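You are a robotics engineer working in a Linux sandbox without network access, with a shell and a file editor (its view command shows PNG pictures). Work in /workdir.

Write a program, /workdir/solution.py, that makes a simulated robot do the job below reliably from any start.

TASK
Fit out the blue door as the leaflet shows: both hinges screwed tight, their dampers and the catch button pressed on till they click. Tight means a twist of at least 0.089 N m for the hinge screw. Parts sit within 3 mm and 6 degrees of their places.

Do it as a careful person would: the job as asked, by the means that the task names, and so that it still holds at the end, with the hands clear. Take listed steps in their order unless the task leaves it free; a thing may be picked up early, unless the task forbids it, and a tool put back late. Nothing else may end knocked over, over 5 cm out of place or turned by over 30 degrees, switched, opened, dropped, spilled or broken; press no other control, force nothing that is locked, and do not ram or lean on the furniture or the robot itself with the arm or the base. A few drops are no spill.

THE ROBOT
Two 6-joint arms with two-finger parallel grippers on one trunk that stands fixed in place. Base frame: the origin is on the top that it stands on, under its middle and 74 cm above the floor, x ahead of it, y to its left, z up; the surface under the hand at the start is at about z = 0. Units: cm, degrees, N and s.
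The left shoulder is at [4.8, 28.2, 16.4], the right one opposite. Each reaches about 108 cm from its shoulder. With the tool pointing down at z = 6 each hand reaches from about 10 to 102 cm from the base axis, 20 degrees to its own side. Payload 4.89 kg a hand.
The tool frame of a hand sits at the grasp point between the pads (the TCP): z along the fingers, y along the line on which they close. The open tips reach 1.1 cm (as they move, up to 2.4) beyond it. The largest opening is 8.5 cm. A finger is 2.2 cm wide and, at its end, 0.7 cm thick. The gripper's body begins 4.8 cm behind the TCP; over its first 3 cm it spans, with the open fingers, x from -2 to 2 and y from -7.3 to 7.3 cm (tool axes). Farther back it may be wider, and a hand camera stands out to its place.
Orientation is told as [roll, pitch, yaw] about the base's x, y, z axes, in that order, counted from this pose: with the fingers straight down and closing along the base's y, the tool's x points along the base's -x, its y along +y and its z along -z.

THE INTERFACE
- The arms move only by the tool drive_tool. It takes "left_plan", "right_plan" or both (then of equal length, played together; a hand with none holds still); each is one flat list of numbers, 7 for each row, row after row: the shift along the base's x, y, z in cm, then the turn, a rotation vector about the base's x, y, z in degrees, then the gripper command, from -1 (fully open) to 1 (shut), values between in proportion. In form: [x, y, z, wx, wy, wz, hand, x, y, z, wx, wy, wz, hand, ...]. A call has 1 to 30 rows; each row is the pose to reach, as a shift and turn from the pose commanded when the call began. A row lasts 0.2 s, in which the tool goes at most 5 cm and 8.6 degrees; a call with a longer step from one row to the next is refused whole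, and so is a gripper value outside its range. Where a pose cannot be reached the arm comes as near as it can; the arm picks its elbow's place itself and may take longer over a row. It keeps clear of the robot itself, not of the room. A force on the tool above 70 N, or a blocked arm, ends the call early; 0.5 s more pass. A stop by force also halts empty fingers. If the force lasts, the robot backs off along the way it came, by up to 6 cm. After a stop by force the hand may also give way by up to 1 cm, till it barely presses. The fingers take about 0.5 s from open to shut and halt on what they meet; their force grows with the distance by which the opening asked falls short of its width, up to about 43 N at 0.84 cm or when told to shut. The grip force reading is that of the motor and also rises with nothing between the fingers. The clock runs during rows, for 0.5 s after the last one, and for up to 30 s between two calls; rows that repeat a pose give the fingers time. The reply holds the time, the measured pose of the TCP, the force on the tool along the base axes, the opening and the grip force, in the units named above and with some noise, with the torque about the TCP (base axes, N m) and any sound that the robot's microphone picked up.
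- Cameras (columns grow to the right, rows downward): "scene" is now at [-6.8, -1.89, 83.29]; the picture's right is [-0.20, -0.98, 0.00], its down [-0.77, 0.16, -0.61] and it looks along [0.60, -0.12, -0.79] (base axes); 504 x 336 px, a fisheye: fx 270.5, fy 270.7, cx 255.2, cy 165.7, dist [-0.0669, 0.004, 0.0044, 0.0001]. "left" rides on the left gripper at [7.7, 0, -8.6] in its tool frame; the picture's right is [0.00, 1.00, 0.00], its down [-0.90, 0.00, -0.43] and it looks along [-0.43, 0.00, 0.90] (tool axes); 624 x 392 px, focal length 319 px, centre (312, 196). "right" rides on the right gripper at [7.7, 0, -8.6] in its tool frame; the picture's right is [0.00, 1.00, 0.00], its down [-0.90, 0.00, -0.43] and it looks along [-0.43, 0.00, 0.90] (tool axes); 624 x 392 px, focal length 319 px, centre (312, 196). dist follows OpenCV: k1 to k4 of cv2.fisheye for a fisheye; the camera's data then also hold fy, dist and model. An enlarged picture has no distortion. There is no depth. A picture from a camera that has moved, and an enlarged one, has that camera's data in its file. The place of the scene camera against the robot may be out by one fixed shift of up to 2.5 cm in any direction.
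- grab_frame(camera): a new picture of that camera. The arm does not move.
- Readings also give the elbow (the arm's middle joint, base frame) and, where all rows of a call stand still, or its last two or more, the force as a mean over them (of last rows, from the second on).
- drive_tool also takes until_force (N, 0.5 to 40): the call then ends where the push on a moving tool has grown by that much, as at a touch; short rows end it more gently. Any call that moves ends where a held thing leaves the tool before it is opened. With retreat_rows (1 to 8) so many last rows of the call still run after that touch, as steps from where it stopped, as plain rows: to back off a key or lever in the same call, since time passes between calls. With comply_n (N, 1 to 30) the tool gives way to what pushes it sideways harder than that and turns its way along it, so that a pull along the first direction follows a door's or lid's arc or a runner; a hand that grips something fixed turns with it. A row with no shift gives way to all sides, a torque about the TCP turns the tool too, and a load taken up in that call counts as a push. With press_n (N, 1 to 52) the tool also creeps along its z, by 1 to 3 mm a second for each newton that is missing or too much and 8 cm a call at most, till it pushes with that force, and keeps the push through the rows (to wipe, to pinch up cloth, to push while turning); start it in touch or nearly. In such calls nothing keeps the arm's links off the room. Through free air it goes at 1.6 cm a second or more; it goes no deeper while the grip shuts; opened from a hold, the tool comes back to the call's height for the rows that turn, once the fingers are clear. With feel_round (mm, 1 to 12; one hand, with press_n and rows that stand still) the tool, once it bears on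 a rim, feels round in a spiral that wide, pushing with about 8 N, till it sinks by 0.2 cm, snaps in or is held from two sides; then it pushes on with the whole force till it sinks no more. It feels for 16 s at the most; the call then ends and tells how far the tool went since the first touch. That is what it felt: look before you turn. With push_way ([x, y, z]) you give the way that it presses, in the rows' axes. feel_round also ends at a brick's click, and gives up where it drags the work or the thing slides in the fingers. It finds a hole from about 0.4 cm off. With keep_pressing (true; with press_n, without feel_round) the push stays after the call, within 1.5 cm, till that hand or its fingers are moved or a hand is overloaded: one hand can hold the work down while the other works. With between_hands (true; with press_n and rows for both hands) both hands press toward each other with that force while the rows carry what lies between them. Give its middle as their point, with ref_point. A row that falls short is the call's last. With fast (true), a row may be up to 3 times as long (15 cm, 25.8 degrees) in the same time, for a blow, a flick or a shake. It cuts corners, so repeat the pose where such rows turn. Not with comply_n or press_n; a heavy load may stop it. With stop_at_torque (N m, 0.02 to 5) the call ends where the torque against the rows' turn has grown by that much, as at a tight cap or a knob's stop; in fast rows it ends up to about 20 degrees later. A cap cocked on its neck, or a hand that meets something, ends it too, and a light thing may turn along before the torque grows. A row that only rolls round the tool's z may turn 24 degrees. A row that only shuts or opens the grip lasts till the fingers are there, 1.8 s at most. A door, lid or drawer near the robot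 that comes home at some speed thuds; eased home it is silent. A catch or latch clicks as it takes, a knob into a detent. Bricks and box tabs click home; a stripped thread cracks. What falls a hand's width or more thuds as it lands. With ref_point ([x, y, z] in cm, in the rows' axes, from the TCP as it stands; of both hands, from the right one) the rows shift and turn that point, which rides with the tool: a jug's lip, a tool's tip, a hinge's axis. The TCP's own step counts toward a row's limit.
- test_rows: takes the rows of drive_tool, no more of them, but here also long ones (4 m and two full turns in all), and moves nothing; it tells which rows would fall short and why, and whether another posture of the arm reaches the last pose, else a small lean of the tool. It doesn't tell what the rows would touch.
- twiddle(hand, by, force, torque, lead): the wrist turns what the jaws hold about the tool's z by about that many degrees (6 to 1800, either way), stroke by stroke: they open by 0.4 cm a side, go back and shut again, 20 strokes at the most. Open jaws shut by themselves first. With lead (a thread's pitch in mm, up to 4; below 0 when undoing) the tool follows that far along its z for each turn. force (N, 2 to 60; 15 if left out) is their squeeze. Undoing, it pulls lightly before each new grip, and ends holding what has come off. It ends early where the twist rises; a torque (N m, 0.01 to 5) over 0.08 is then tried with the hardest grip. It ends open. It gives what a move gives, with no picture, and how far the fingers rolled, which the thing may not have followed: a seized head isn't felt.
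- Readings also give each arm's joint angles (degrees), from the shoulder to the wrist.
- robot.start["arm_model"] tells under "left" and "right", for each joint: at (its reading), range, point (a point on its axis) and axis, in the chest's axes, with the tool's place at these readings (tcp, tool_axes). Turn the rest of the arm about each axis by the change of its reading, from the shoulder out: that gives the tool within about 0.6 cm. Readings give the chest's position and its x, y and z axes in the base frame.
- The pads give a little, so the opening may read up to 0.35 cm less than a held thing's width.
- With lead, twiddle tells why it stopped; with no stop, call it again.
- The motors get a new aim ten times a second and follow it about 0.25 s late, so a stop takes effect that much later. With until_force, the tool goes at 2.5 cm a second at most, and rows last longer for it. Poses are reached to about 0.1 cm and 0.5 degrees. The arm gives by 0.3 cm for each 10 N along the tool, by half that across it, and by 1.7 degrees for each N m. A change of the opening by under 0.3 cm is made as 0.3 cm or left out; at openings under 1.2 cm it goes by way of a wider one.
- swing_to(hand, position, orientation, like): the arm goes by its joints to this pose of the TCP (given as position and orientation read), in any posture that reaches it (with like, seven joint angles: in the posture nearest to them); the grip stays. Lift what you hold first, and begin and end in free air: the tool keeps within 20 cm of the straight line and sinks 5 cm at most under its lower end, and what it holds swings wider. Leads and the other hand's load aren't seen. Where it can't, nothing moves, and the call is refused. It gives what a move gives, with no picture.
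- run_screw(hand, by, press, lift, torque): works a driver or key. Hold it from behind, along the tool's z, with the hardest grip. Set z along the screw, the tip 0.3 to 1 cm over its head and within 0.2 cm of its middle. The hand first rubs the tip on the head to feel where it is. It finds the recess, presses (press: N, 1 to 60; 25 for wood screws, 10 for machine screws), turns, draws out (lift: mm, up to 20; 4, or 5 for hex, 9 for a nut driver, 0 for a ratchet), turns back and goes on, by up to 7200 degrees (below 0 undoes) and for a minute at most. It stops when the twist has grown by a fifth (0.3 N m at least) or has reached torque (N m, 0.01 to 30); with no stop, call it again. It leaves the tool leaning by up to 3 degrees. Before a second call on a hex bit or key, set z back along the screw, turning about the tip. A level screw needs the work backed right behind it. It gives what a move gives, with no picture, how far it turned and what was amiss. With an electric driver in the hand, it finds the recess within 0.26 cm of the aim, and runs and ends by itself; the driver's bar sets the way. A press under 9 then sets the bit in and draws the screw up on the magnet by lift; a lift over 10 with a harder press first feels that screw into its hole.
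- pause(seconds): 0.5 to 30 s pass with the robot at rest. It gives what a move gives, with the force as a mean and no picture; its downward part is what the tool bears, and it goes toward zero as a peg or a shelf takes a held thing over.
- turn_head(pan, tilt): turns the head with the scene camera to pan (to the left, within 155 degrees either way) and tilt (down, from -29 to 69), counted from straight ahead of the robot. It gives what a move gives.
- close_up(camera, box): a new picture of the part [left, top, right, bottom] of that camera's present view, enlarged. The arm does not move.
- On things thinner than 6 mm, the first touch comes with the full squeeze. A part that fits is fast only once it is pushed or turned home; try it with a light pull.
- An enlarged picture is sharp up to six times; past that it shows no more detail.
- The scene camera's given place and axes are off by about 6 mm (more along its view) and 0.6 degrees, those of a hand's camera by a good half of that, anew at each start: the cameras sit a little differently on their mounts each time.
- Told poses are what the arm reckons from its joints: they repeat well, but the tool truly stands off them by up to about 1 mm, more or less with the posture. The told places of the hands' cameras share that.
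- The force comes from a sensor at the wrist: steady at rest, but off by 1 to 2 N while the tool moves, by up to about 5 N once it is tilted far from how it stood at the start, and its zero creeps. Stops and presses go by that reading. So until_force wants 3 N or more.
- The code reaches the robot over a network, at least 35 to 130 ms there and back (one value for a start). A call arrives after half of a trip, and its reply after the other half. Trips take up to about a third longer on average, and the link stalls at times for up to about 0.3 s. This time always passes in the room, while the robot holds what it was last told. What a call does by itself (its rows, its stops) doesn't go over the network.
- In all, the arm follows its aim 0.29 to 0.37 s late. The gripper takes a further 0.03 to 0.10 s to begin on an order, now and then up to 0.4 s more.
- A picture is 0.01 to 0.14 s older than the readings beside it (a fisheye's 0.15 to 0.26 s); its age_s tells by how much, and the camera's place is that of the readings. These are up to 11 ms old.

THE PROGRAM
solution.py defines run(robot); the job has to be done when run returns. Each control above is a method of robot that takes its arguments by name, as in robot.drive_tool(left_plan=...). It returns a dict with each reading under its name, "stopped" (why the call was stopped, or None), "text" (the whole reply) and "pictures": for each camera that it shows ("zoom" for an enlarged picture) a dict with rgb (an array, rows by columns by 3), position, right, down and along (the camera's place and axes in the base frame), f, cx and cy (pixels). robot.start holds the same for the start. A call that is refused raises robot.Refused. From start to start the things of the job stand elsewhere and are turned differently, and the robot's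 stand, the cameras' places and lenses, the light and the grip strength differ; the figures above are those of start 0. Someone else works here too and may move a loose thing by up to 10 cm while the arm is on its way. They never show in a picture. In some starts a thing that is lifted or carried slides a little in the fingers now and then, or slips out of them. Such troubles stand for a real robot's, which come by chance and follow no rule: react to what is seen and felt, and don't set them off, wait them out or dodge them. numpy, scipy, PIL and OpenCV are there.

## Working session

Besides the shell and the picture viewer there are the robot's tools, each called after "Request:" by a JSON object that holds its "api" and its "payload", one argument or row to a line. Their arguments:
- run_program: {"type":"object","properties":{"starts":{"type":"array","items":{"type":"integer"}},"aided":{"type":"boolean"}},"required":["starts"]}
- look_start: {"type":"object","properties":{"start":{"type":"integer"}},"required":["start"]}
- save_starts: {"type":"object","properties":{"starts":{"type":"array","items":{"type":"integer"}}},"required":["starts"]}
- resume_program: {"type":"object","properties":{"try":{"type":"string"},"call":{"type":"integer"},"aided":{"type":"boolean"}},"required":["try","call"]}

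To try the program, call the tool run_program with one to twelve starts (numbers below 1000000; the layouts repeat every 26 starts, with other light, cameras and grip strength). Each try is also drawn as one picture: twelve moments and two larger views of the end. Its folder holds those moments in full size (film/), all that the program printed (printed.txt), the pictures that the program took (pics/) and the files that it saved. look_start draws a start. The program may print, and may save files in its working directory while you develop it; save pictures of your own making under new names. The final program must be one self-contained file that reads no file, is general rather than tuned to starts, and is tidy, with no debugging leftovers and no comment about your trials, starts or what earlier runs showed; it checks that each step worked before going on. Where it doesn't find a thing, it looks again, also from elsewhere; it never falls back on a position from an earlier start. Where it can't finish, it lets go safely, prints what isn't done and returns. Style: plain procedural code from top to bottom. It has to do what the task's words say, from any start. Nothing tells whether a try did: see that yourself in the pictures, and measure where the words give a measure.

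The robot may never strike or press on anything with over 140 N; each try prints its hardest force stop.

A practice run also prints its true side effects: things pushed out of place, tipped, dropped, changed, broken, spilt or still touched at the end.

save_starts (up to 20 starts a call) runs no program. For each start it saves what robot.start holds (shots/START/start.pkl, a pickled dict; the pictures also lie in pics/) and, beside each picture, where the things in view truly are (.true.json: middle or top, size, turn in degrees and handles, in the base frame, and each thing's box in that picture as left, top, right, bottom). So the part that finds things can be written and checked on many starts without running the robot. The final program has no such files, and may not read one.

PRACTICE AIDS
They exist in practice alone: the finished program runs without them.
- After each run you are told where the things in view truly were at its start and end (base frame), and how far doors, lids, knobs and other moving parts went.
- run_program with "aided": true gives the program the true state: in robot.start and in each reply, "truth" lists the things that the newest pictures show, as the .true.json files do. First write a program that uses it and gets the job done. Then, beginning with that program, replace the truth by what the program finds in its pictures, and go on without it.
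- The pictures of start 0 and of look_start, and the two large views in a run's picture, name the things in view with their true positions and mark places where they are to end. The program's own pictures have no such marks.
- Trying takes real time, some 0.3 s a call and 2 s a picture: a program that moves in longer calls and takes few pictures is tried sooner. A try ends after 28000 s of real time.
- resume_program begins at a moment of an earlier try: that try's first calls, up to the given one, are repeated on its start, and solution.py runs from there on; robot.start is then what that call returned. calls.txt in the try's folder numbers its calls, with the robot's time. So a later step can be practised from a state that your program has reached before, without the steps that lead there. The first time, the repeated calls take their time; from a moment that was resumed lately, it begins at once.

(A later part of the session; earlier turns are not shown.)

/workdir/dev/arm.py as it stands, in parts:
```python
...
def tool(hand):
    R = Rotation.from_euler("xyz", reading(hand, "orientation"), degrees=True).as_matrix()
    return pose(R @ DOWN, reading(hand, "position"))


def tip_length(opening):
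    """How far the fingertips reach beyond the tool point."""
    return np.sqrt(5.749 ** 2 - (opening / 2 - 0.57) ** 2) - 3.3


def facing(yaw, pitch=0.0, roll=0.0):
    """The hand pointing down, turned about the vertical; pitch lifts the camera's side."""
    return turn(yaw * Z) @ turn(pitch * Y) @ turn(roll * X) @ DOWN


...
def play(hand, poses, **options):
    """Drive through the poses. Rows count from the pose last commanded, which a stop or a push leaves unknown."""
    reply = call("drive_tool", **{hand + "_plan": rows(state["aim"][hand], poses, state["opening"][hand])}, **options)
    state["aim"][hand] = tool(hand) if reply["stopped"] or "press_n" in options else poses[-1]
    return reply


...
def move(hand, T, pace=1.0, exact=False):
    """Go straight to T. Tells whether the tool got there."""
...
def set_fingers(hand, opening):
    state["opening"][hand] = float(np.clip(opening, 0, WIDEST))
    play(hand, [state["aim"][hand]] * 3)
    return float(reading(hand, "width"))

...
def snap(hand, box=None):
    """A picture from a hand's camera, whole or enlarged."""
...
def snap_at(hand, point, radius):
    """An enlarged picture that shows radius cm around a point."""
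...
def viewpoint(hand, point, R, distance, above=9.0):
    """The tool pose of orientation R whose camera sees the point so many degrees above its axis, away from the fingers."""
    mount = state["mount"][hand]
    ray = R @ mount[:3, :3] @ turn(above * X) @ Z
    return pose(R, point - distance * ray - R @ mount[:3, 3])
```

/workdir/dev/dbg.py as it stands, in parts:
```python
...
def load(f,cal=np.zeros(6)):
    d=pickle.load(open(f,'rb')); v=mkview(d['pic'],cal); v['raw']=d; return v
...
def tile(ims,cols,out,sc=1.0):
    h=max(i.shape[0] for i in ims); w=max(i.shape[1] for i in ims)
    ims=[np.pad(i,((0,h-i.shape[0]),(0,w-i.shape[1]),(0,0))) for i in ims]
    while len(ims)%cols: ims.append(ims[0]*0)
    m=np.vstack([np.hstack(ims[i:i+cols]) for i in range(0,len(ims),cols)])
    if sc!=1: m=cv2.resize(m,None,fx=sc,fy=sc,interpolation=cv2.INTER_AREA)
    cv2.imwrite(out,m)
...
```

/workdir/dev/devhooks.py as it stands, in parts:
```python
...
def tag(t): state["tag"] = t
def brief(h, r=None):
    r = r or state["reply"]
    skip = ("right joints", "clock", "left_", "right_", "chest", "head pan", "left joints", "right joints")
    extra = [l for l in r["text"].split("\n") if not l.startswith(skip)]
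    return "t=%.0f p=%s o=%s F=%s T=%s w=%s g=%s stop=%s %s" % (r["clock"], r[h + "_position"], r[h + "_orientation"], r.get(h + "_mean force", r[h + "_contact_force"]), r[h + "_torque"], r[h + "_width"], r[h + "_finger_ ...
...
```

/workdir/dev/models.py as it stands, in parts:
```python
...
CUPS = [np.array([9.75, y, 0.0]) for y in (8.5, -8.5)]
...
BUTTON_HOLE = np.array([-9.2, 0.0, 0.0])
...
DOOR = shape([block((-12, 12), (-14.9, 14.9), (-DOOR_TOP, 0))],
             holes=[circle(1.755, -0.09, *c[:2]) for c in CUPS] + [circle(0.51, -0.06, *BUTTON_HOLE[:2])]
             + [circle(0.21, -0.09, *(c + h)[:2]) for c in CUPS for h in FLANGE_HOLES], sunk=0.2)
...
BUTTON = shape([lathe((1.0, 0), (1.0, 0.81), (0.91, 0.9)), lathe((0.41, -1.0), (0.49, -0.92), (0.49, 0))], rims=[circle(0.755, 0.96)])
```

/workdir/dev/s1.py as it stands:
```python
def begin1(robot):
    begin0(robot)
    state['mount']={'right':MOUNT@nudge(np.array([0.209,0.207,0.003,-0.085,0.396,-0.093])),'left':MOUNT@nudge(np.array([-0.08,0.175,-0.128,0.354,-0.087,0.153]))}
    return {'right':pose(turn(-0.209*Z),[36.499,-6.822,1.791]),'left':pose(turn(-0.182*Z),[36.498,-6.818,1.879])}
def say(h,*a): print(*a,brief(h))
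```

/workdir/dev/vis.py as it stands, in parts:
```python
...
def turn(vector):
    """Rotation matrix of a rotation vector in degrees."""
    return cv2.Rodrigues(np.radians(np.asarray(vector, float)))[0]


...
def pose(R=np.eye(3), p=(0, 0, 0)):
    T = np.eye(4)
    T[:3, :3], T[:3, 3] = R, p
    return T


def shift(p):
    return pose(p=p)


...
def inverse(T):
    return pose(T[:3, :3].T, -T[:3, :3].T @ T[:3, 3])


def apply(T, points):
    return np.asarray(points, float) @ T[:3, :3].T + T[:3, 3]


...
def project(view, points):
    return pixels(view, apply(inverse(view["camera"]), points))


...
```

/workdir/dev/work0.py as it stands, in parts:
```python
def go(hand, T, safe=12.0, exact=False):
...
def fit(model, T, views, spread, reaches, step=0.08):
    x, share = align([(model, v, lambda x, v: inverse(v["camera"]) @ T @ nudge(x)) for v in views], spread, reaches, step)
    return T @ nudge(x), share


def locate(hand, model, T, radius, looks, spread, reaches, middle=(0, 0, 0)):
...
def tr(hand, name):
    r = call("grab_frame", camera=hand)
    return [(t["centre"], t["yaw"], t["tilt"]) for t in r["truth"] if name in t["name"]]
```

View /tmp/a.png

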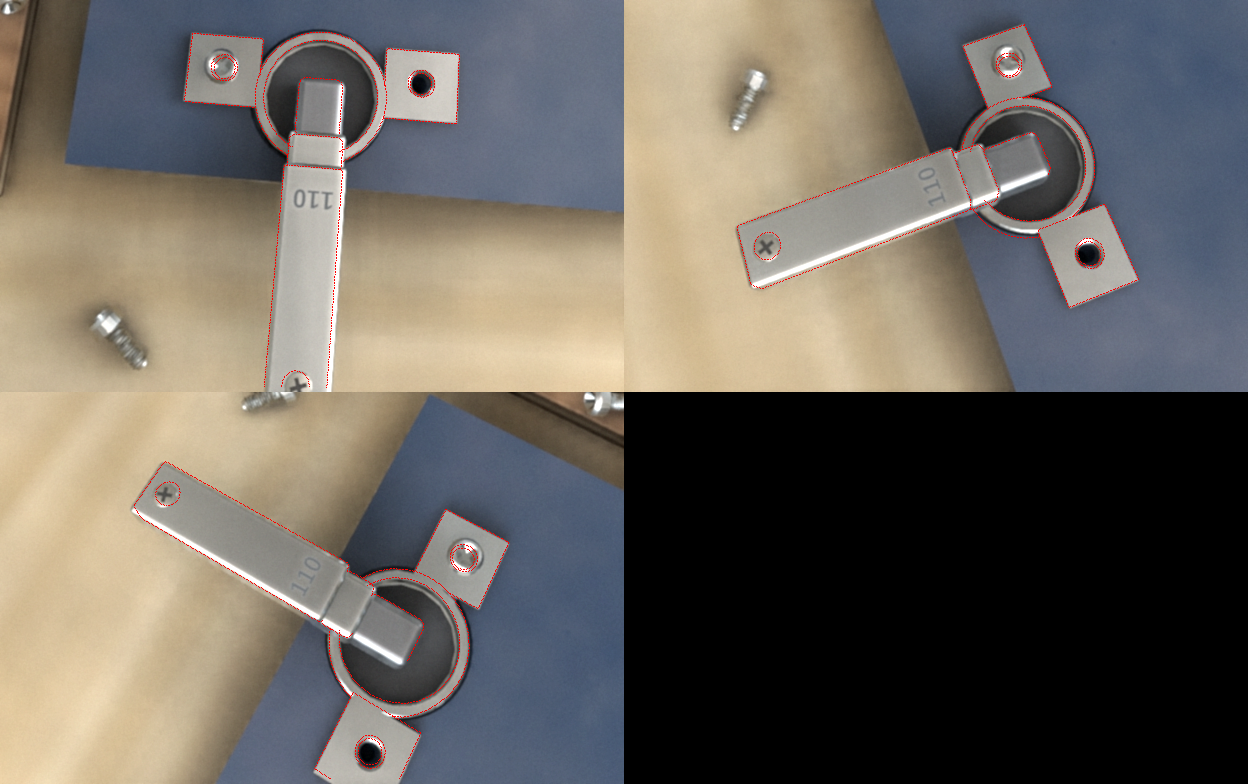

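Request:
{"api": "resume_program", "payload": {
  "try": "028_start1",
  "call": 173,
  "aided": true
}}

```text
start 1: the program ran to its end; ended at 484 s after 45 calls; force stops 0; side effects: none; picture: runs/030_start1/film.png
truly, at the start (base frame, cm): top-box door middle [36.5, -6.8, 0.9], turned -90.0 degrees; concealed hinge middle [21.4, 30.2, 1.7], turned 41.0 degrees; concealed hinge middle [28.0, 17.0, 1.9], turned 78.0 degrees; hinge screw middle [43.7, -24.2, 1.2], turned 156.0 degrees; hinge screw middle [45.0, -32.8, 1.8], turned -90.0 degrees; hinge screw middle [52.8, -19.7, 0.3], turned -6.0 degrees; hinge screw middle [42.7, -40.3, 1.2], turned -105.0 degrees; soft-close damper middle [40.8, 24.3, 1.9], turned -73.0 degrees; soft-close damper middle [39.5, 16.9, 1.9], turned 111.0 degrees; catch button middle [42.2, -30.4, 1.9], turned -177.0 degrees; screw parts board middle [36.0, -34.5, 1.0], turned -90.0 degrees; stubby screwdriver middle [30.0, -36.0, 2.6], turned -90.0 degrees; hinge leaflet middle [62.7, 30.4, 13.3], turned -89.0 degrees; hinge parts board middle [33.9, 25.4, 1.1], turned -93.0 degrees
truly, at the end (base frame, cm): top-box door middle [36.6, -6.7, 0.9], turned -90.0 degrees; concealed hinge middle [21.4, 30.5, 1.7], turned 42.0 degrees; concealed hinge middle [49.2, -15.1, 2.1], turned -90.0 degrees; hinge screw middle [43.7, -24.2, 1.2], turned 156.0 degrees; hinge screw middle [45.9, -17.7, 1.6], turned 56.0 degrees; hinge screw middle [52.8, -19.7, 0.3], turned -6.0 degrees; hinge screw middle [42.7, -40.3, 1.2], turned -105.0 degrees; soft-close damper middle [50.5, -15.1, 3.8], turned -90.0 degrees; catch button middle [42.2, -30.4, 1.9], turned -177.0 degrees; screw parts board middle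 [36.0, -34.5, 1.0], turned -90.0 degrees; stubby screwdriver middle [30.0, -36.0, 2.6], turned -90.0 degrees; hinge parts board middle [33.8, 25.6, 1.1], turned -94.0 degrees
53.09, -15.17, 5.69] o=[0.8, 0.3, -179.7] F=[13.8, -2.2, 38.3] T=[0.42, -0.05, -0.01] w=2.36 g=45.5 stop=None []
5.6 [ 0.127 -0.019 -0.414] t=432 p=[52.1, -15.04, 5.64] o=[1.0, 0.1, -179.7] F=[-0.8, 6.2, 21.8] T=[0.07, -0.22, -0.04] w=2.32 g=45.9 stop=None []
5.4 [ 0.157  0.006 -0.294] t=439 p=[51.93, -15.01, 5.76] o=[1.1, 0.1, 179.9] F=[-3.4, 4.7, 20.0] T=[0.03, -0.21, 0.05] w=2.32 g=45.6 stop=None []
5.2 [ 0.101 -0.014 -0.304] t=445 p=[51.68, -15.03, 5.75] o=[1.1, 0.0, 179.9] F=[-4.4, 5.5, 19.8] T=[0.03, -0.19, 0.06] w=2.32 g=46.0 stop=None []
5.1 [ 0.071 -0.013 -0.304] t=451 p=[51.52, -15.04, 5.75] o=[0.9, 0.5, -179.8] F=[-4.2, 5.8, 22.4] T=[0.15, -0.17, -0.01] w=2.32 g=45.6 stop=None []
5.0 [ 0.121 -0.023 -0.314] t=457 p=[51.47, -15.05, 5.74] o=[0.9, 0.5, -179.8] F=[-4.4, 6.3, 22.1] T=[0.09, -0.17, -0.04] w=2.32 g=45.9 stop=None []
4.9 [ 0.131 -0.037 -0.285] t=462 p=[51.38, -15.07, 5.77] o=[0.8, 0.5, -179.8] F=[-4.8, 6.4, 22.7] T=[0.12, -0.2, -0.01] w=2.32 g=45.9 stop=None []
4.8 [ 0.156 -0.027 -0.295] t=468 p=[51.3, -15.06, 5.76] o=[0.8, 0.6, -179.7] F=[-3.3, 5.5, 22.7] T=[0.28, -0.15, -0.05] w=2.32 g=45.8 stop=None []
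4.7 [ 0.046 -0.057 -0.154] t=474 p=[51.13, -15.09, 5.9] o=[0.8, -0.1, -179.6] F=[-6.3, 6.3, 23.3] T=[0.33, -0.11, 0.11] w=2.28 g=45.7 stop=None []
4.6 [ 0.036 -0.037 -0.164] t=480 p=[51.02, -15.07, 5.89] o=[0.8, -0.1, -179.6] F=[-6.6, 6.1, 23.6] T=[0.11, -0.11, 0.06] w=2.28 g=45.4 stop=None []
{'stopped': None, 'clock': 479.9, 'left_position': [51.02, -15.07, 5.89], 'left_orientation': [0.8, -0.1, -179.6], 'left_contact_force': [-6.6, 6.1, 23.6], 'left_torque': [0.11, -0.11, 0.06], 'left_width': 2.28, 'left_finger_force': 45.4, 'left_joint angles': [40.9, 39.5, 0.0, 79.8, 119.8, 89.4, -138.7], 'left_elbow': [26.01, 23.82, 49.2], 'right_position': [39.94, -41.97, 29.99], 'right_orientation': [0.1, 0.1, 0.0], 'right_contact_force': [1.0, 0.0, -0.2], 'right_torque': [0.0, 0.16, 0.02], 'right_width': 3.04, 'right_finger_force': 0.0, 'right_joint angles': [-23.3, -25.0, 0.0, 116.0, 90.9, 89.9, -23.2], 'right_elbow': [-10.2, -34.3, 54.9], "left joints allow a turn about the tool's z of": [30.0, -310.0], 'chest position': [-0.0, 0.02, 16.4], 'chest axes': [[1.0, 0.0, 0.0004], [0.0, 1.0, -0.0001], [-0.0004, 0.0001, 1.0]], 'head pan, tilt': [22.8, 68.8]}
[([50.6, -15.1, 3.9], -90.0, 8)] [([21.4, 30.5, 1.7], 42.0, 27), ([49.2, -15.1, 2.1], -90.0, 0)]
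[([50.5, -15.1, 3.8], -90.0, 0)] [([21.4, 30.5, 1.7], 42.0, 27), ([49.2, -15.1, 2.1], -90.0, 0)]
```

```bash
cd /workdir; head -c 700 runs/030_start1/printed.txt
```

```text
5.9 [ 0.829 -0.137 -0.364] t=424 p=[53.09, -15.17, 5.69] o=[0.8, 0.3, -179.7] F=[13.8, -2.2, 38.3] T=[0.42, -0.05, -0.01] w=2.36 g=45.5 stop=None []
5.6 [ 0.127 -0.019 -0.414] t=432 p=[52.1, -15.04, 5.64] o=[1.0, 0.1, -179.7] F=[-0.8, 6.2, 21.8] T=[0.07, -0.22, -0.04] w=2.32 g=45.9 stop=None []
5.4 [ 0.157  0.006 -0.294] t=439 p=[51.93, -15.01, 5.76] o=[1.1, 0.1, 179.9] F=[-3.4, 4.7, 20.0] T=[0.03, -0.21, 0.05] w=2.32 g=45.6 stop=None []
5.2 [ 0.101 -0.014 -0.304] t=445 p=[51.68, -15.03, 5.75] o=[1.1, 0.0, 179.9] F=[-4.4, 5.5, 19.8] T=[0.03, -0.19, 0.06] w=2.32 g=46.0 stop=None []
5.1 [ 0.071 -0.013 -0.304] t=451 p=[51.52, -15.04, 5.75] o=[0.9, 0.5, -179.8] F=[-4.2, 5.8, 22.4] T=[0.15, -0.17
```

View /workdir/runs/030_start1/film.png

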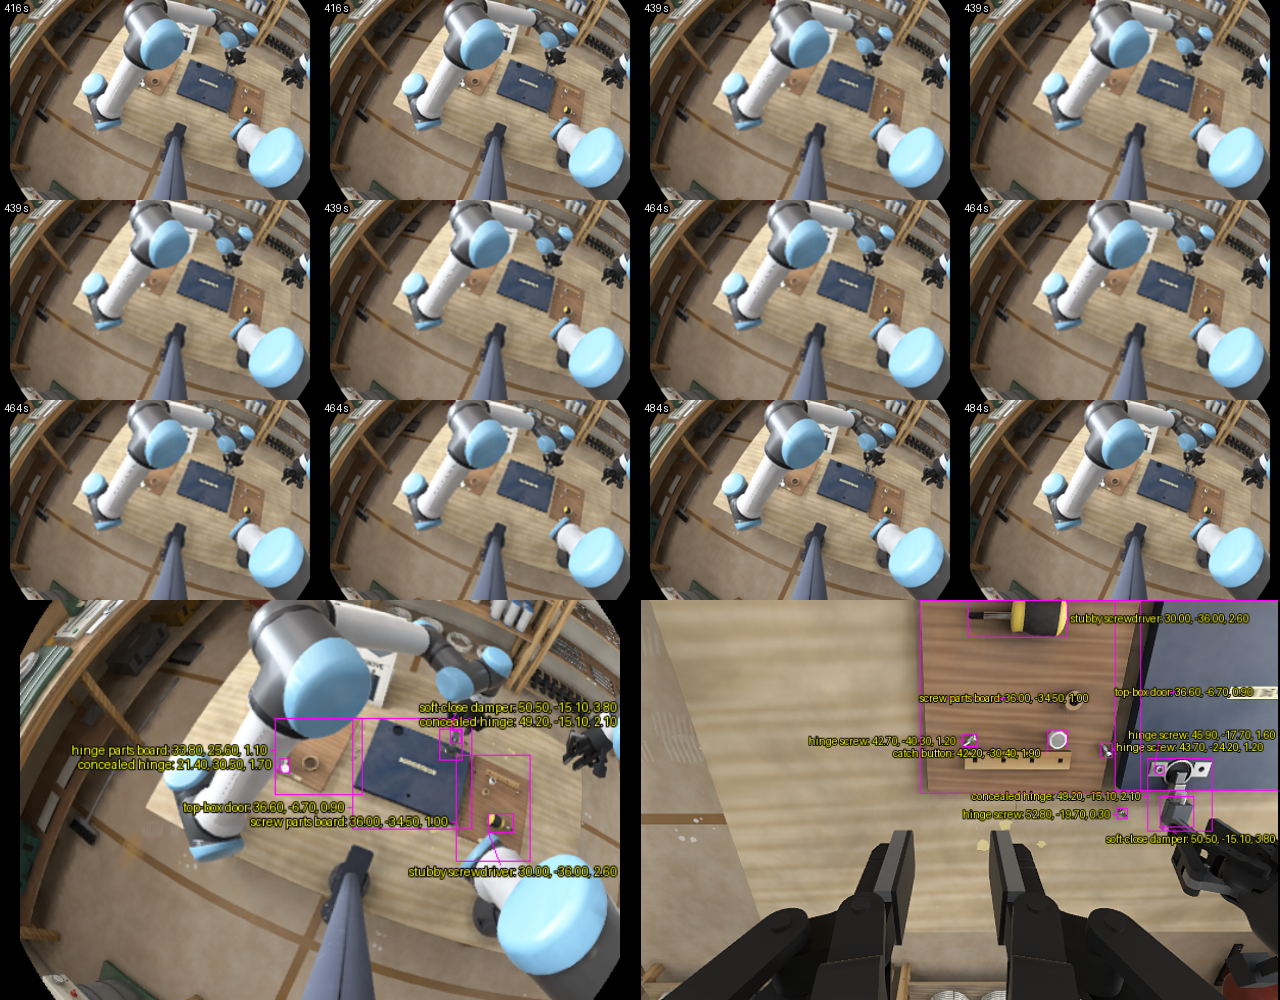

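```bash
cd /workdir/dev; cat > e15.py <<'EOF'
def run(robot):
    Ds=begin1(robot); tag('hinge')
    h='left'
    held=np.array([[0.9999583071866412, 0.0037220604484281155, -0.008338474347536822, -0.0787814418722661], [0.0038224517721419226, -0.9999200162002521, 0.012056121454979574, 4.415741094820902e-05], [-0.00829293379184539, -0.012087492217404593, -0.9998925541181998, 3.344286374179509], [0.0, 0.0, 0.0, 1.0]])
    H=pose(np.eye(3),[46.25,-15.06,1.85])
    goal=H@shift([X_,0,.88])
    move(h,shift([0,0,1.2])@goal@inverse(held),exact=True)
    for z in (.6,.3,.1,-.2,-.5,-.8,-1.1,-1.4,-1.7):
        r=play(h,[shift([0,0,z])@goal@inverse(held)]*3); print(z,(inverse(goal)@tool(h)@held)[:3,3],r['left_contact_force'],'snap' in r['text'],tr(h,'damper')[-1],tr(h,'concealed')[-1])
        if 'snap' in r['text']: break
    set_fingers(h,3.6); move(h,shift([0,0,3])@tool(h))
    print(tr(h,'damper'),tr(h,'concealed'))
X_=4.95
EOF
cat vis.py models.py arm.py devhooks.py work0.py s1.py e15.py > ../solution.py
```

```text
(no output)
```

Request:
{"api": "resume_program", "payload": {
  "try": "028_start1",
  "call": 173,
  "aided": true
}}

```text
start 1: the program ran to its end; ended at 434 s after 33 calls; force stops 0; side effects: none; picture: runs/031_start1/film.png
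truly, at the start (base frame, cm): top-box door middle [36.5, -6.8, 0.9], turned -90.0 degrees; concealed hinge middle [21.4, 30.2, 1.7], turned 41.0 degrees; concealed hinge middle [28.0, 17.0, 1.9], turned 78.0 degrees; hinge screw middle [43.7, -24.2, 1.2], turned 156.0 degrees; hinge screw middle [45.0, -32.8, 1.8], turned -90.0 degrees; hinge screw middle [52.8, -19.7, 0.3], turned -6.0 degrees; hinge screw middle [42.7, -40.3, 1.2], turned -105.0 degrees; soft-close damper middle [40.8, 24.3, 1.9], turned -73.0 degrees; soft-close damper middle [39.5, 16.9, 1.9], turned 111.0 degrees; catch button middle [42.2, -30.4, 1.9], turned -177.0 degrees; screw parts board middle [36.0, -34.5, 1.0], turned -90.0 degrees; stubby screwdriver middle [30.0, -36.0, 2.6], turned -90.0 degrees; hinge leaflet middle [62.7, 30.4, 13.3], turned -89.0 degrees; hinge parts board middle [33.9, 25.4, 1.1], turned -93.0 degrees
truly, at the end (base frame, cm): top-box door middle [36.5, -6.6, 0.9], turned -90.0 degrees; concealed hinge middle [21.4, 30.5, 1.7], turned 42.0 degrees; concealed hinge middle [49.0, -15.1, 2.1], turned -90.0 degrees; hinge screw middle [43.7, -24.2, 1.2], turned 156.0 degrees; hinge screw middle [45.7, -17.7, 1.6], turned 56.0 degrees; hinge screw middle [52.8, -19.7, 0.3], turned -6.0 degrees; hinge screw middle [42.7, -40.3, 1.2], turned -105.0 degrees; soft-close damper middle [50.9, -15.1, 3.7], turned -90.0 degrees; catch button middle [42.2, -30.4, 1.9], turned -177.0 degrees; screw parts board middle [36.0, -34.5, 1.0], turned -90.0 degrees; stubby screwdriver middle [30.0, -36.0, 2.6], turned -90.0 degrees
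0.6 [0.058 0.003 0.697] [-0.3, 2.4, 3.5] False ([50.9, -15.1, 4.4], -90.0, 1) ([49.0, -15.0, 2.1], -90.0, 0)
0.3 [0.062 0.027 0.257] [0.4, 1.2, 0.1] False ([50.9, -15.0, 3.9], -90.0, 1) ([49.0, -15.0, 2.1], -90.0, 0)
0.1 [0.062 0.001 0.027] [0.3, -0.1, -0.1] False ([50.9, -15.0, 3.7], -90.0, 1) ([49.0, -15.0, 2.1], -90.0, 0)
-0.2 [ 0.074  0.007 -0.013] [-1.4, 0.7, 6.1] False ([50.9, -15.0, 3.7], -90.0, 1) ([49.0, -15.0, 2.1], -90.0, 0)
-0.5 [ 0.084 -0.003 -0.023] [-2.9, 2.1, 12.2] False ([50.9, -15.1, 3.7], -90.0, 1) ([49.0, -15.0, 2.1], -90.0, 0)
-0.8 [ 0.084 -0.007 -0.024] [-1.6, 2.5, 16.0] False ([50.9, -15.1, 3.7], -90.0, 1) ([49.0, -15.0, 2.1], -90.0, 0)
-1.1 [ 0.094 -0.011 -0.024] [-4.9, 4.5, 23.3] False ([50.9, -15.1, 3.7], -90.0, 1) ([49.0, -15.0, 2.1], -90.0, 0)
-1.4 [ 0.104 -0.011 -0.014] [-6.3, 5.6, 29.2] False ([50.9, -15.1, 3.7], -90.0, 1) ([49.0, -15.1, 2.1], -90.0, 0)
-1.7 [ 0.116 -0.027 -0.043] [-6.5, 6.4, 35.4] False ([51.0, -15.1, 3.6], -90.0, 0) ([49.0, -15.1, 2.1], -90.0, 0)
[([50.9, -15.1, 3.7], -90.0, 0)] [([21.4, 30.5, 1.7], 42.0, 27), ([49.0, -15.1, 2.1], -90.0, 0)]
```

```bash
cd /workdir/dev; sed -i 's/^X_=.*/X_=4.05/' e15.py; cat vis.py models.py arm.py devhooks.py work0.py s1.py e15.py > ../solution.py
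```

```text
(no output)
```

Request:
{"api": "resume_program", "payload": {
  "try": "028_start1",
  "call": 173,
  "aided": true
}}

```text
start 1: the program ran to its end; ended at 435 s after 32 calls; force stops 0; side effects: none; picture: runs/032_start1/film.png
truly, at the start (base frame, cm): top-box door middle [36.5, -6.8, 0.9], turned -90.0 degrees; concealed hinge middle [21.4, 30.2, 1.7], turned 41.0 degrees; concealed hinge middle [28.0, 17.0, 1.9], turned 78.0 degrees; hinge screw middle [43.7, -24.2, 1.2], turned 156.0 degrees; hinge screw middle [45.0, -32.8, 1.8], turned -90.0 degrees; hinge screw middle [52.8, -19.7, 0.3], turned -6.0 degrees; hinge screw middle [42.7, -40.3, 1.2], turned -105.0 degrees; soft-close damper middle [40.8, 24.3, 1.9], turned -73.0 degrees; soft-close damper middle [39.5, 16.9, 1.9], turned 111.0 degrees; catch button middle [42.2, -30.4, 1.9], turned -177.0 degrees; screw parts board middle [36.0, -34.5, 1.0], turned -90.0 degrees; stubby screwdriver middle [30.0, -36.0, 2.6], turned -90.0 degrees; hinge leaflet middle [62.7, 30.4, 13.3], turned -89.0 degrees; hinge parts board middle [33.9, 25.4, 1.1], turned -93.0 degrees
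truly, at the end (base frame, cm): top-box door middle [36.4, -6.6, 0.9], turned -90.0 degrees; concealed hinge middle [21.4, 30.5, 1.7], turned 42.0 degrees; concealed hinge middle [48.8, -15.1, 2.1], turned -90.0 degrees; hinge screw middle [43.7, -24.2, 1.2], turned 156.0 degrees; hinge screw middle [45.5, -17.7, 1.6], turned 56.0 degrees; hinge screw middle [52.8, -19.7, 0.3], turned -6.0 degrees; hinge screw middle [42.7, -40.3, 1.2], turned -105.0 degrees; soft-close damper middle [50.1, -15.1, 3.7], turned -90.0 degrees; catch button middle [42.2, -30.4, 1.9], turned -177.0 degrees; screw parts board middle [36.0, -34.5, 1.0], turned -90.0 degrees; stubby screwdriver middle [30.0, -36.0, 2.6], turned -90.0 degrees; hinge parts board middle [33.8, 25.6, 1.1], turned -94.0 degrees
0.6 [0.081 0.029 0.656] [0.0, 0.9, 1.1] False ([50.0, -15.0, 4.3], -90.0, 1) ([49.0, -15.0, 2.1], -90.0, 0)
0.3 [0.081 0.013 0.356] [0.4, 0.5, 0.2] False ([50.0, -15.0, 4.0], -90.0, 1) ([49.0, -15.0, 2.1], -90.0, 0)
0.1 [0.091 0.033 0.126] [-0.1, 0.0, 0.1] False ([50.0, -15.0, 3.8], -90.0, 1) ([49.0, -15.0, 2.1], -90.0, 0)
-0.2 [0.111 0.023 0.096] [-0.4, 0.9, 6.0] False ([50.0, -15.0, 3.8], -90.0, 1) ([49.0, -15.0, 2.1], -90.0, 0)
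-0.5 [ 0.233 -0.007  0.086] [0.4, 1.0, 11.9] False ([50.2, -15.1, 3.8], -90.0, 1) ([48.8, -15.1, 2.1], -90.0, 0)
-0.8 [ 0.229 -0.013  0.066] [-0.5, 1.9, 18.2] False ([50.2, -15.1, 3.8], -90.0, 2) ([48.8, -15.1, 2.1], -90.0, 0)
-1.1 [ 0.229 -0.013  0.056] [-1.1, 2.6, 22.1] False ([50.2, -15.1, 3.7], -90.0, 2) ([48.8, -15.1, 2.1], -90.0, 0)
-1.4 [ 0.207 -0.005 -0.034] [-2.1, 3.7, 27.1] True ([50.1, -15.1, 3.7], -90.0, 0) ([48.8, -15.1, 2.1], -90.0, 0)
[([50.1, -15.1, 3.7], -90.0, 0)] [([21.4, 30.5, 1.7], 42.0, 27), ([48.8, -15.1, 2.1], -90.0, 0)]
```

```bash
cd /workdir/dev
cat > e16.py <<'EOF'
def run(robot):
    Ds=begin1(robot); tag('button')
    h='right'; D=Ds[h]; set_fingers(h,3.4); move(h,shift([0,0,12])@tool(h))
    vs=[]
    for spot,yaw,pitch in [(BUTTON_HOLE,0,10),(BUTTON_HOLE,70,-15),(CUPS[0],0,0)]:
        P=apply(D,spot)
        if go(h,viewpoint(h,P,facing(yaw,pitch),19,12),safe=12): vs.append(snap_at(h,P,2.5))
    D,sh=fit(DOOR,D,vs,(.3,.3,.01,.01,.01,2),[.5,.3,.2,.12,.08,.05]); print(D,sh)
    B=shift([42.2,-30.4,1.9])
    B,sh=locate(h,BUTTON,B,2,[(0,0),(80,-20),(-80,-20)],(.3,.3,.1,2,2,.01),[.5,.3,.2,.12,.08,.05]); print(B,sh)
    G=pose(facing(0),[0,0,0.25+tip_length(2.0)])
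    print(go(h,B@G@shift([0,0,-3])), move(h,B@G,exact=True), brief(h))
    set_fingers(h,0); say(h)
    held=inverse(tool(h))@B
    move(h,shift([0,0,5])@tool(h)); tag('held'); v=snap_at(h,apply(tool(h)@held,[0,0,0]),2)
    M2,sh=fit(BUTTON,tool(h)@held,[v],(.1,.1,.1,2,2,.01),[.3,.2,.12,.08,.05]); print(inverse(tool(h)@held)@M2,sh)
    held=inverse(tool(h))@M2
    goal=D@shift(BUTTON_HOLE)
    print(go(h,shift([0,0,1.4])@goal@inverse(held),exact=True)); v=snap_at(h,goal[:3,3],2)
    for z in (1.1,.9,.7,.5,.3,.1,-.2,-.5,-.8,-1.1,-1.4,-1.7):
        r=play(h,[shift([0,0,z])@goal@inverse(held)]*3); print(z,(inverse(goal)@tool(h)@held)[:3,3],r['right_contact_force'],[l for l in r['text'].split('\n') if 'heard' in l],tr(h,'button')[-1])
        if 'heard' in r['text']: break
    set_fingers(h,3.6); move(h,shift([0,0,3])@tool(h)); snap_at(h,goal[:3,3],2)
    print(tr(h,'button'),tr(h,'door'))
EOF
cat vis.py models.py arm.py devhooks.py work0.py s1.py e16.py > ../solution.py
```

```text
(no output)
```

Request:
{"api": "resume_program", "payload": {
  "try": "019_start1",
  "call": 145,
  "aided": true
}}

```text
start 1: the program ran to its end; ended at 437 s after 54 calls; force stops 0; side effects: none; picture: runs/033_start1/film.png
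truly, at the start (base frame, cm): top-box door middle [36.5, -6.8, 0.9], turned -90.0 degrees; concealed hinge middle [21.4, 30.2, 1.7], turned 41.0 degrees; concealed hinge middle [28.0, 17.0, 1.9], turned 78.0 degrees; hinge screw middle [43.7, -24.2, 1.2], turned 156.0 degrees; hinge screw middle [45.0, -32.8, 1.8], turned -90.0 degrees; hinge screw middle [52.8, -19.7, 0.3], turned -6.0 degrees; hinge screw middle [42.7, -40.3, 1.2], turned -105.0 degrees; soft-close damper middle [40.8, 24.3, 1.9], turned -73.0 degrees; soft-close damper middle [39.5, 16.9, 1.9], turned 111.0 degrees; catch button middle [42.2, -30.4, 1.9], turned -177.0 degrees; screw parts board middle [36.0, -34.5, 1.0], turned -90.0 degrees; stubby screwdriver middle [30.0, -36.0, 2.6], turned -90.0 degrees; hinge leaflet middle [62.7, 30.4, 13.3], turned -89.0 degrees; hinge parts board middle [33.9, 25.4, 1.1], turned -93.0 degrees
truly, at the end (base frame, cm): top-box door middle [36.5, -6.6, 0.9], turned -90.0 degrees; concealed hinge middle [21.4, 30.5, 1.7], turned 42.0 degrees; soft-close damper middle [40.8, 24.4, 1.9], turned -73.0 degrees; soft-close damper middle [39.4, 17.0, 1.9], turned 111.0 degrees; catch button middle [27.3, -6.6, 1.8], turned -177.0 degrees; stubby screwdriver middle [30.0, -36.0, 2.6], turned -90.0 degrees; screw parts board middle [36.0, -34.5, 1.0], turned -90.0 degrees; hinge parts board middle [33.8, 25.6, 1.1], turned -94.0 degrees; hinge leaflet middle [62.7, 30.4, 13.3], turned -89.0 degrees
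[[ 1.    -0.003  0.    36.456]
 [ 0.003  1.     0.    -6.571]
 [-0.    -0.     1.     1.783]
 [ 0.     0.     0.     1.   ]] 0.6205216581681275
[[  1.     -0.      0.004  42.178]
 [ -0.      1.      0.008 -30.38 ]
 [ -0.004  -0.008   1.      1.906]
 [  0.      0.      0.      1.   ]] 0.43345948175875076
True True t=412 p=[42.19, -30.34, 4.57] o=[-0.4, 0.4, 0.1] F=[0.65, 0.2, 0.03] T=[-0.06, 0.04, 0.01] w=3.46 g=0.1 stop=None []
t=413 p=[42.19, -30.34, 4.58] o=[-0.4, 0.3, 0.1] F=[-0.12, 0.51, 0.5] T=[-0.08, 0.0, 0.0] w=2.01 g=46.0 stop=None []
[[ 1.     0.     0.004  0.013]
 [ 0.     1.    -0.014  0.033]
 [-0.004  0.014  1.     0.026]
 [ 0.     0.     0.     1.   ]] 0.5927409818048395
True
1.1 [-0.012 -0.017  1.099] [1.1, -0.5, 0.4] [] ([27.3, -6.6, 2.8], -177.0, 1)
0.9 [-0.032 -0.027  0.869] [0.6, -0.7, 0.3] [] ([27.3, -6.6, 2.6], -177.0, 1)
0.7 [-0.022 -0.007  0.649] [0.2, 0.3, 0.3] [] ([27.3, -6.6, 2.4], -177.0, 1)
0.5 [-0.012 -0.017  0.459] [0.7, 0.0, -0.5] [] ([27.3, -6.6, 2.2], -177.0, 1)
0.3 [-0.012 -0.017  0.269] [-0.1, 0.9, 0.3] [] ([27.3, -6.6, 2.0], -177.0, 1)
0.1 [-0.002 -0.007  0.199] [-0.1, 0.1, 3.5] [] ([27.3, -6.6, 1.9], -177.0, 1)
-0.2 [-0.002  0.003  0.189] [-2.3, -1.9, 11.8] [] ([27.3, -6.6, 1.9], -177.0, 0)
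-0.5 [0.008 0.013 0.169] [-4.0, -3.7, 20.3] [] ([27.3, -6.6, 1.9], -177.0, 0)
-0.8 [-0.022 -0.007  0.049] [-5.9, -6.1, 26.4] ['heard: snap'] ([27.3, -6.6, 1.8], -176.0, 0)
[([27.3, -6.6, 1.8], -177.0, 0)] [([36.5, -6.6, 0.9], -90.0, 0)]
```

```bash
cd /workdir/dev
cat > t.py <<'EOF'
from dbg import *
import json
ims=[]
for s in range(26,52):
    seen=json.load(open(f'../data/{s}/seen.json'))
    B=[t for t in seen if t['name']=='screw parts board'][0]; Hb=[t for t in seen if t['name']=='hinge parts board'][0]
    dr=[t for t in seen if 'driver' in t['name']][0]
    T=pose(turn((B['yaw']+90)*Z),B['centre']); L=[t for t in seen if 'leaflet' in t['name']][0]
    print(s%26,'driver in board',apply(inverse(T),dr['centre'])[:2],dr['yaw']-B['yaw'],'board',B['centre'][:2],B['yaw']+90,'hb',Hb['centre'][:2],Hb['yaw']+90,'leaf',L['centre'][:2],L['yaw']+90)
    res=4
    xs=np.arange(70,8,-1/res); ys=np.arange(62,-60,-1/res)
    P=np.stack(np.broadcast_arrays(xs[:,None],ys[None,:],0.9),-1)
    out=np.zeros(P.shape,np.uint8)
    for n,m in (('sl0',P[...,1]>0),('sr0',P[...,1]<=0)):
        v=load(f'../data/{s}/{n}.pkl'); uv=project(v,P)
        im=cv2.remap(v['rgb'],uv[...,0].astype(np.float32),uv[...,1].astype(np.float32),cv2.INTER_LINEAR)
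        out[m]=im[m]
    out=np.ascontiguousarray(out[...,::-1]); cv2.putText(out,str(s%26),(4,20),0,0.7,(0,255,255),2); ims.append(out)
tile(ims[:15],3,'/tmp/a.png')
EOF
OMP_NUM_THREADS=1 python t.py
```

```text
0 driver in board [-5.993 -1.484] 0.0 board [36.4, -33.7] 11.0 hb [36.0, 29.5] 0.0 leaf [63.6, 40.4] 1.0
1 driver in board [-6.  -1.5] 0.0 board [36.0, -34.5] 0.0 hb [33.9, 25.4] -3.0 leaf [62.7, 30.4] 1.0
2 driver in board [-6.025 -1.546] 0.0 board [32.3, -38.9] -19.0 hb [36.1, 25.0] 1.0 leaf [63.0, 36.0] 0.0
3 driver in board [-6.  -1.5] 0.0 board [31.0, -29.5] 0.0 hb [31.0, 29.5] 0.0 leaf [56.1, 38.5] -1.0
4 driver in board [-6.  -1.5] 0.0 board [31.0, -29.5] 0.0 hb [31.5, 29.1] 0.0 leaf [57.9, 41.4] 0.0
5 driver in board [-6.  -1.5] 0.0 board [36.0, -24.5] 0.0 hb [36.0, 34.5] 0.0 leaf [61.7, 44.2] 2.0
6 driver in board [-6.029 -1.518] 0.0 board [36.6, -35.6] -3.0 hb [36.0, 24.5] 0.0 leaf [63.0, 36.0] 0.0
7 driver in board [-6.  -1.5] 0.0 board [31.0, -29.5] 0.0 hb [30.2, 30.8] -3.0 leaf [55.8, 41.5] 0.0
8 driver in board [-6.  -1.5] 0.0 board [36.0, -29.5] 0.0 hb [35.8, 29.7] -3.0 leaf [63.1, 43.7] 0.0
9 driver in board [-5.954 -1.409] 0.0 board [31.0, -30.7] -2.0 hb [30.1, 29.3] -3.0 leaf [56.4, 42.0] 0.0
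10 driver in board [-6.  -1.5] 0.0 board [36.0, -34.5] 0.0 hb [36.0, 24.5] 0.0 leaf [61.4, 32.8] 2.0
11 driver in board [-6.  -1.5] 0.0 board [36.0, -29.5] 0.0 hb [31.2, 31.8] -1.0 leaf [63.0, 43.1] -2.0
12 driver in board [-6.042 -1.556] 0.0 board [30.0, -32.9] -8.0 hb [30.7, 30.7] 2.0 leaf [57.9, 39.8] -2.0
13 driver in board [-6.  -1.5] 0.0 board [31.0, -19.5] 0.0 hb [30.2, 39.0] -5.0 leaf [58.3, 52.6] 1.0
14 driver in board [-6.  -1.5] 0.0 board [36.0, -24.5] 0.0 hb [34.7, 35.0] 7.0 leaf [61.3, 41.4] 2.0
15 driver in board [-6.073 -1.606] 0.0 board [31.3, -31.0] -1.0 hb [30.6, 32.1] -2.0 leaf [57.1, 43.9] 3.0
16 driver in board [-6.  -1.5] 0.0 board [31.0, -34.5] 0.0 hb [30.1, 24.1] -1.0 leaf [56.4, 34.3] -2.0
17 driver in board [-6.  -1.5] 0.0 board [35.6, -26.0] 0.0 hb [36.0, 34.5] 0.0 leaf [62.1, 48.7] 1.0
18 driver in board [-6.  -1.5] 0.0 board [31.0, -34.5] 0.0 hb [31.0, 24.5] 0.0 leaf [57.4, 30.8] 1.0
19 driver in board [-6.  -1.5] 0.0 board [31.0, -29.5] 0.0 hb [31.0, 29.5] 0.0 leaf [58.8, 40.8] 0.0
20 driver in board [-6.  -1.5] 0.0 board [36.0, -34.5] 0.0 hb [36.0, 24.5] 0.0 leaf [62.4, 37.7] 2.0
21 driver in board [-5.986 -1.489] 0.0 board [36.4, -30.3] 3.0 hb [32.8, 30.3] -3.0 leaf [60.5, 42.5] -3.0
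22 driver in board [-6.  -1.5] 0.0 board [36.0, -34.5] 0.0 hb [36.0, 24.5] 0.0 leaf [62.5, 36.2] 2.0
23 driver in board [-5.956 -1.493] 0.0 board [35.2, -40.0] 2.0 hb [36.0, 18.9] 8.0 leaf [62.7, 28.0] 0.0
24 driver in board [-6.068 -1.45 ] 0.0 board [35.1, -25.8] -7.0 hb [34.0, 35.0] -9.0 leaf [62.5, 44.1] 2.0
25 driver in board [-6.  -1.5] 0.0 board [31.0, -29.5] 0.0 hb [30.5, 29.8] -2.0 leaf [58.3, 38.3] 1.0
```

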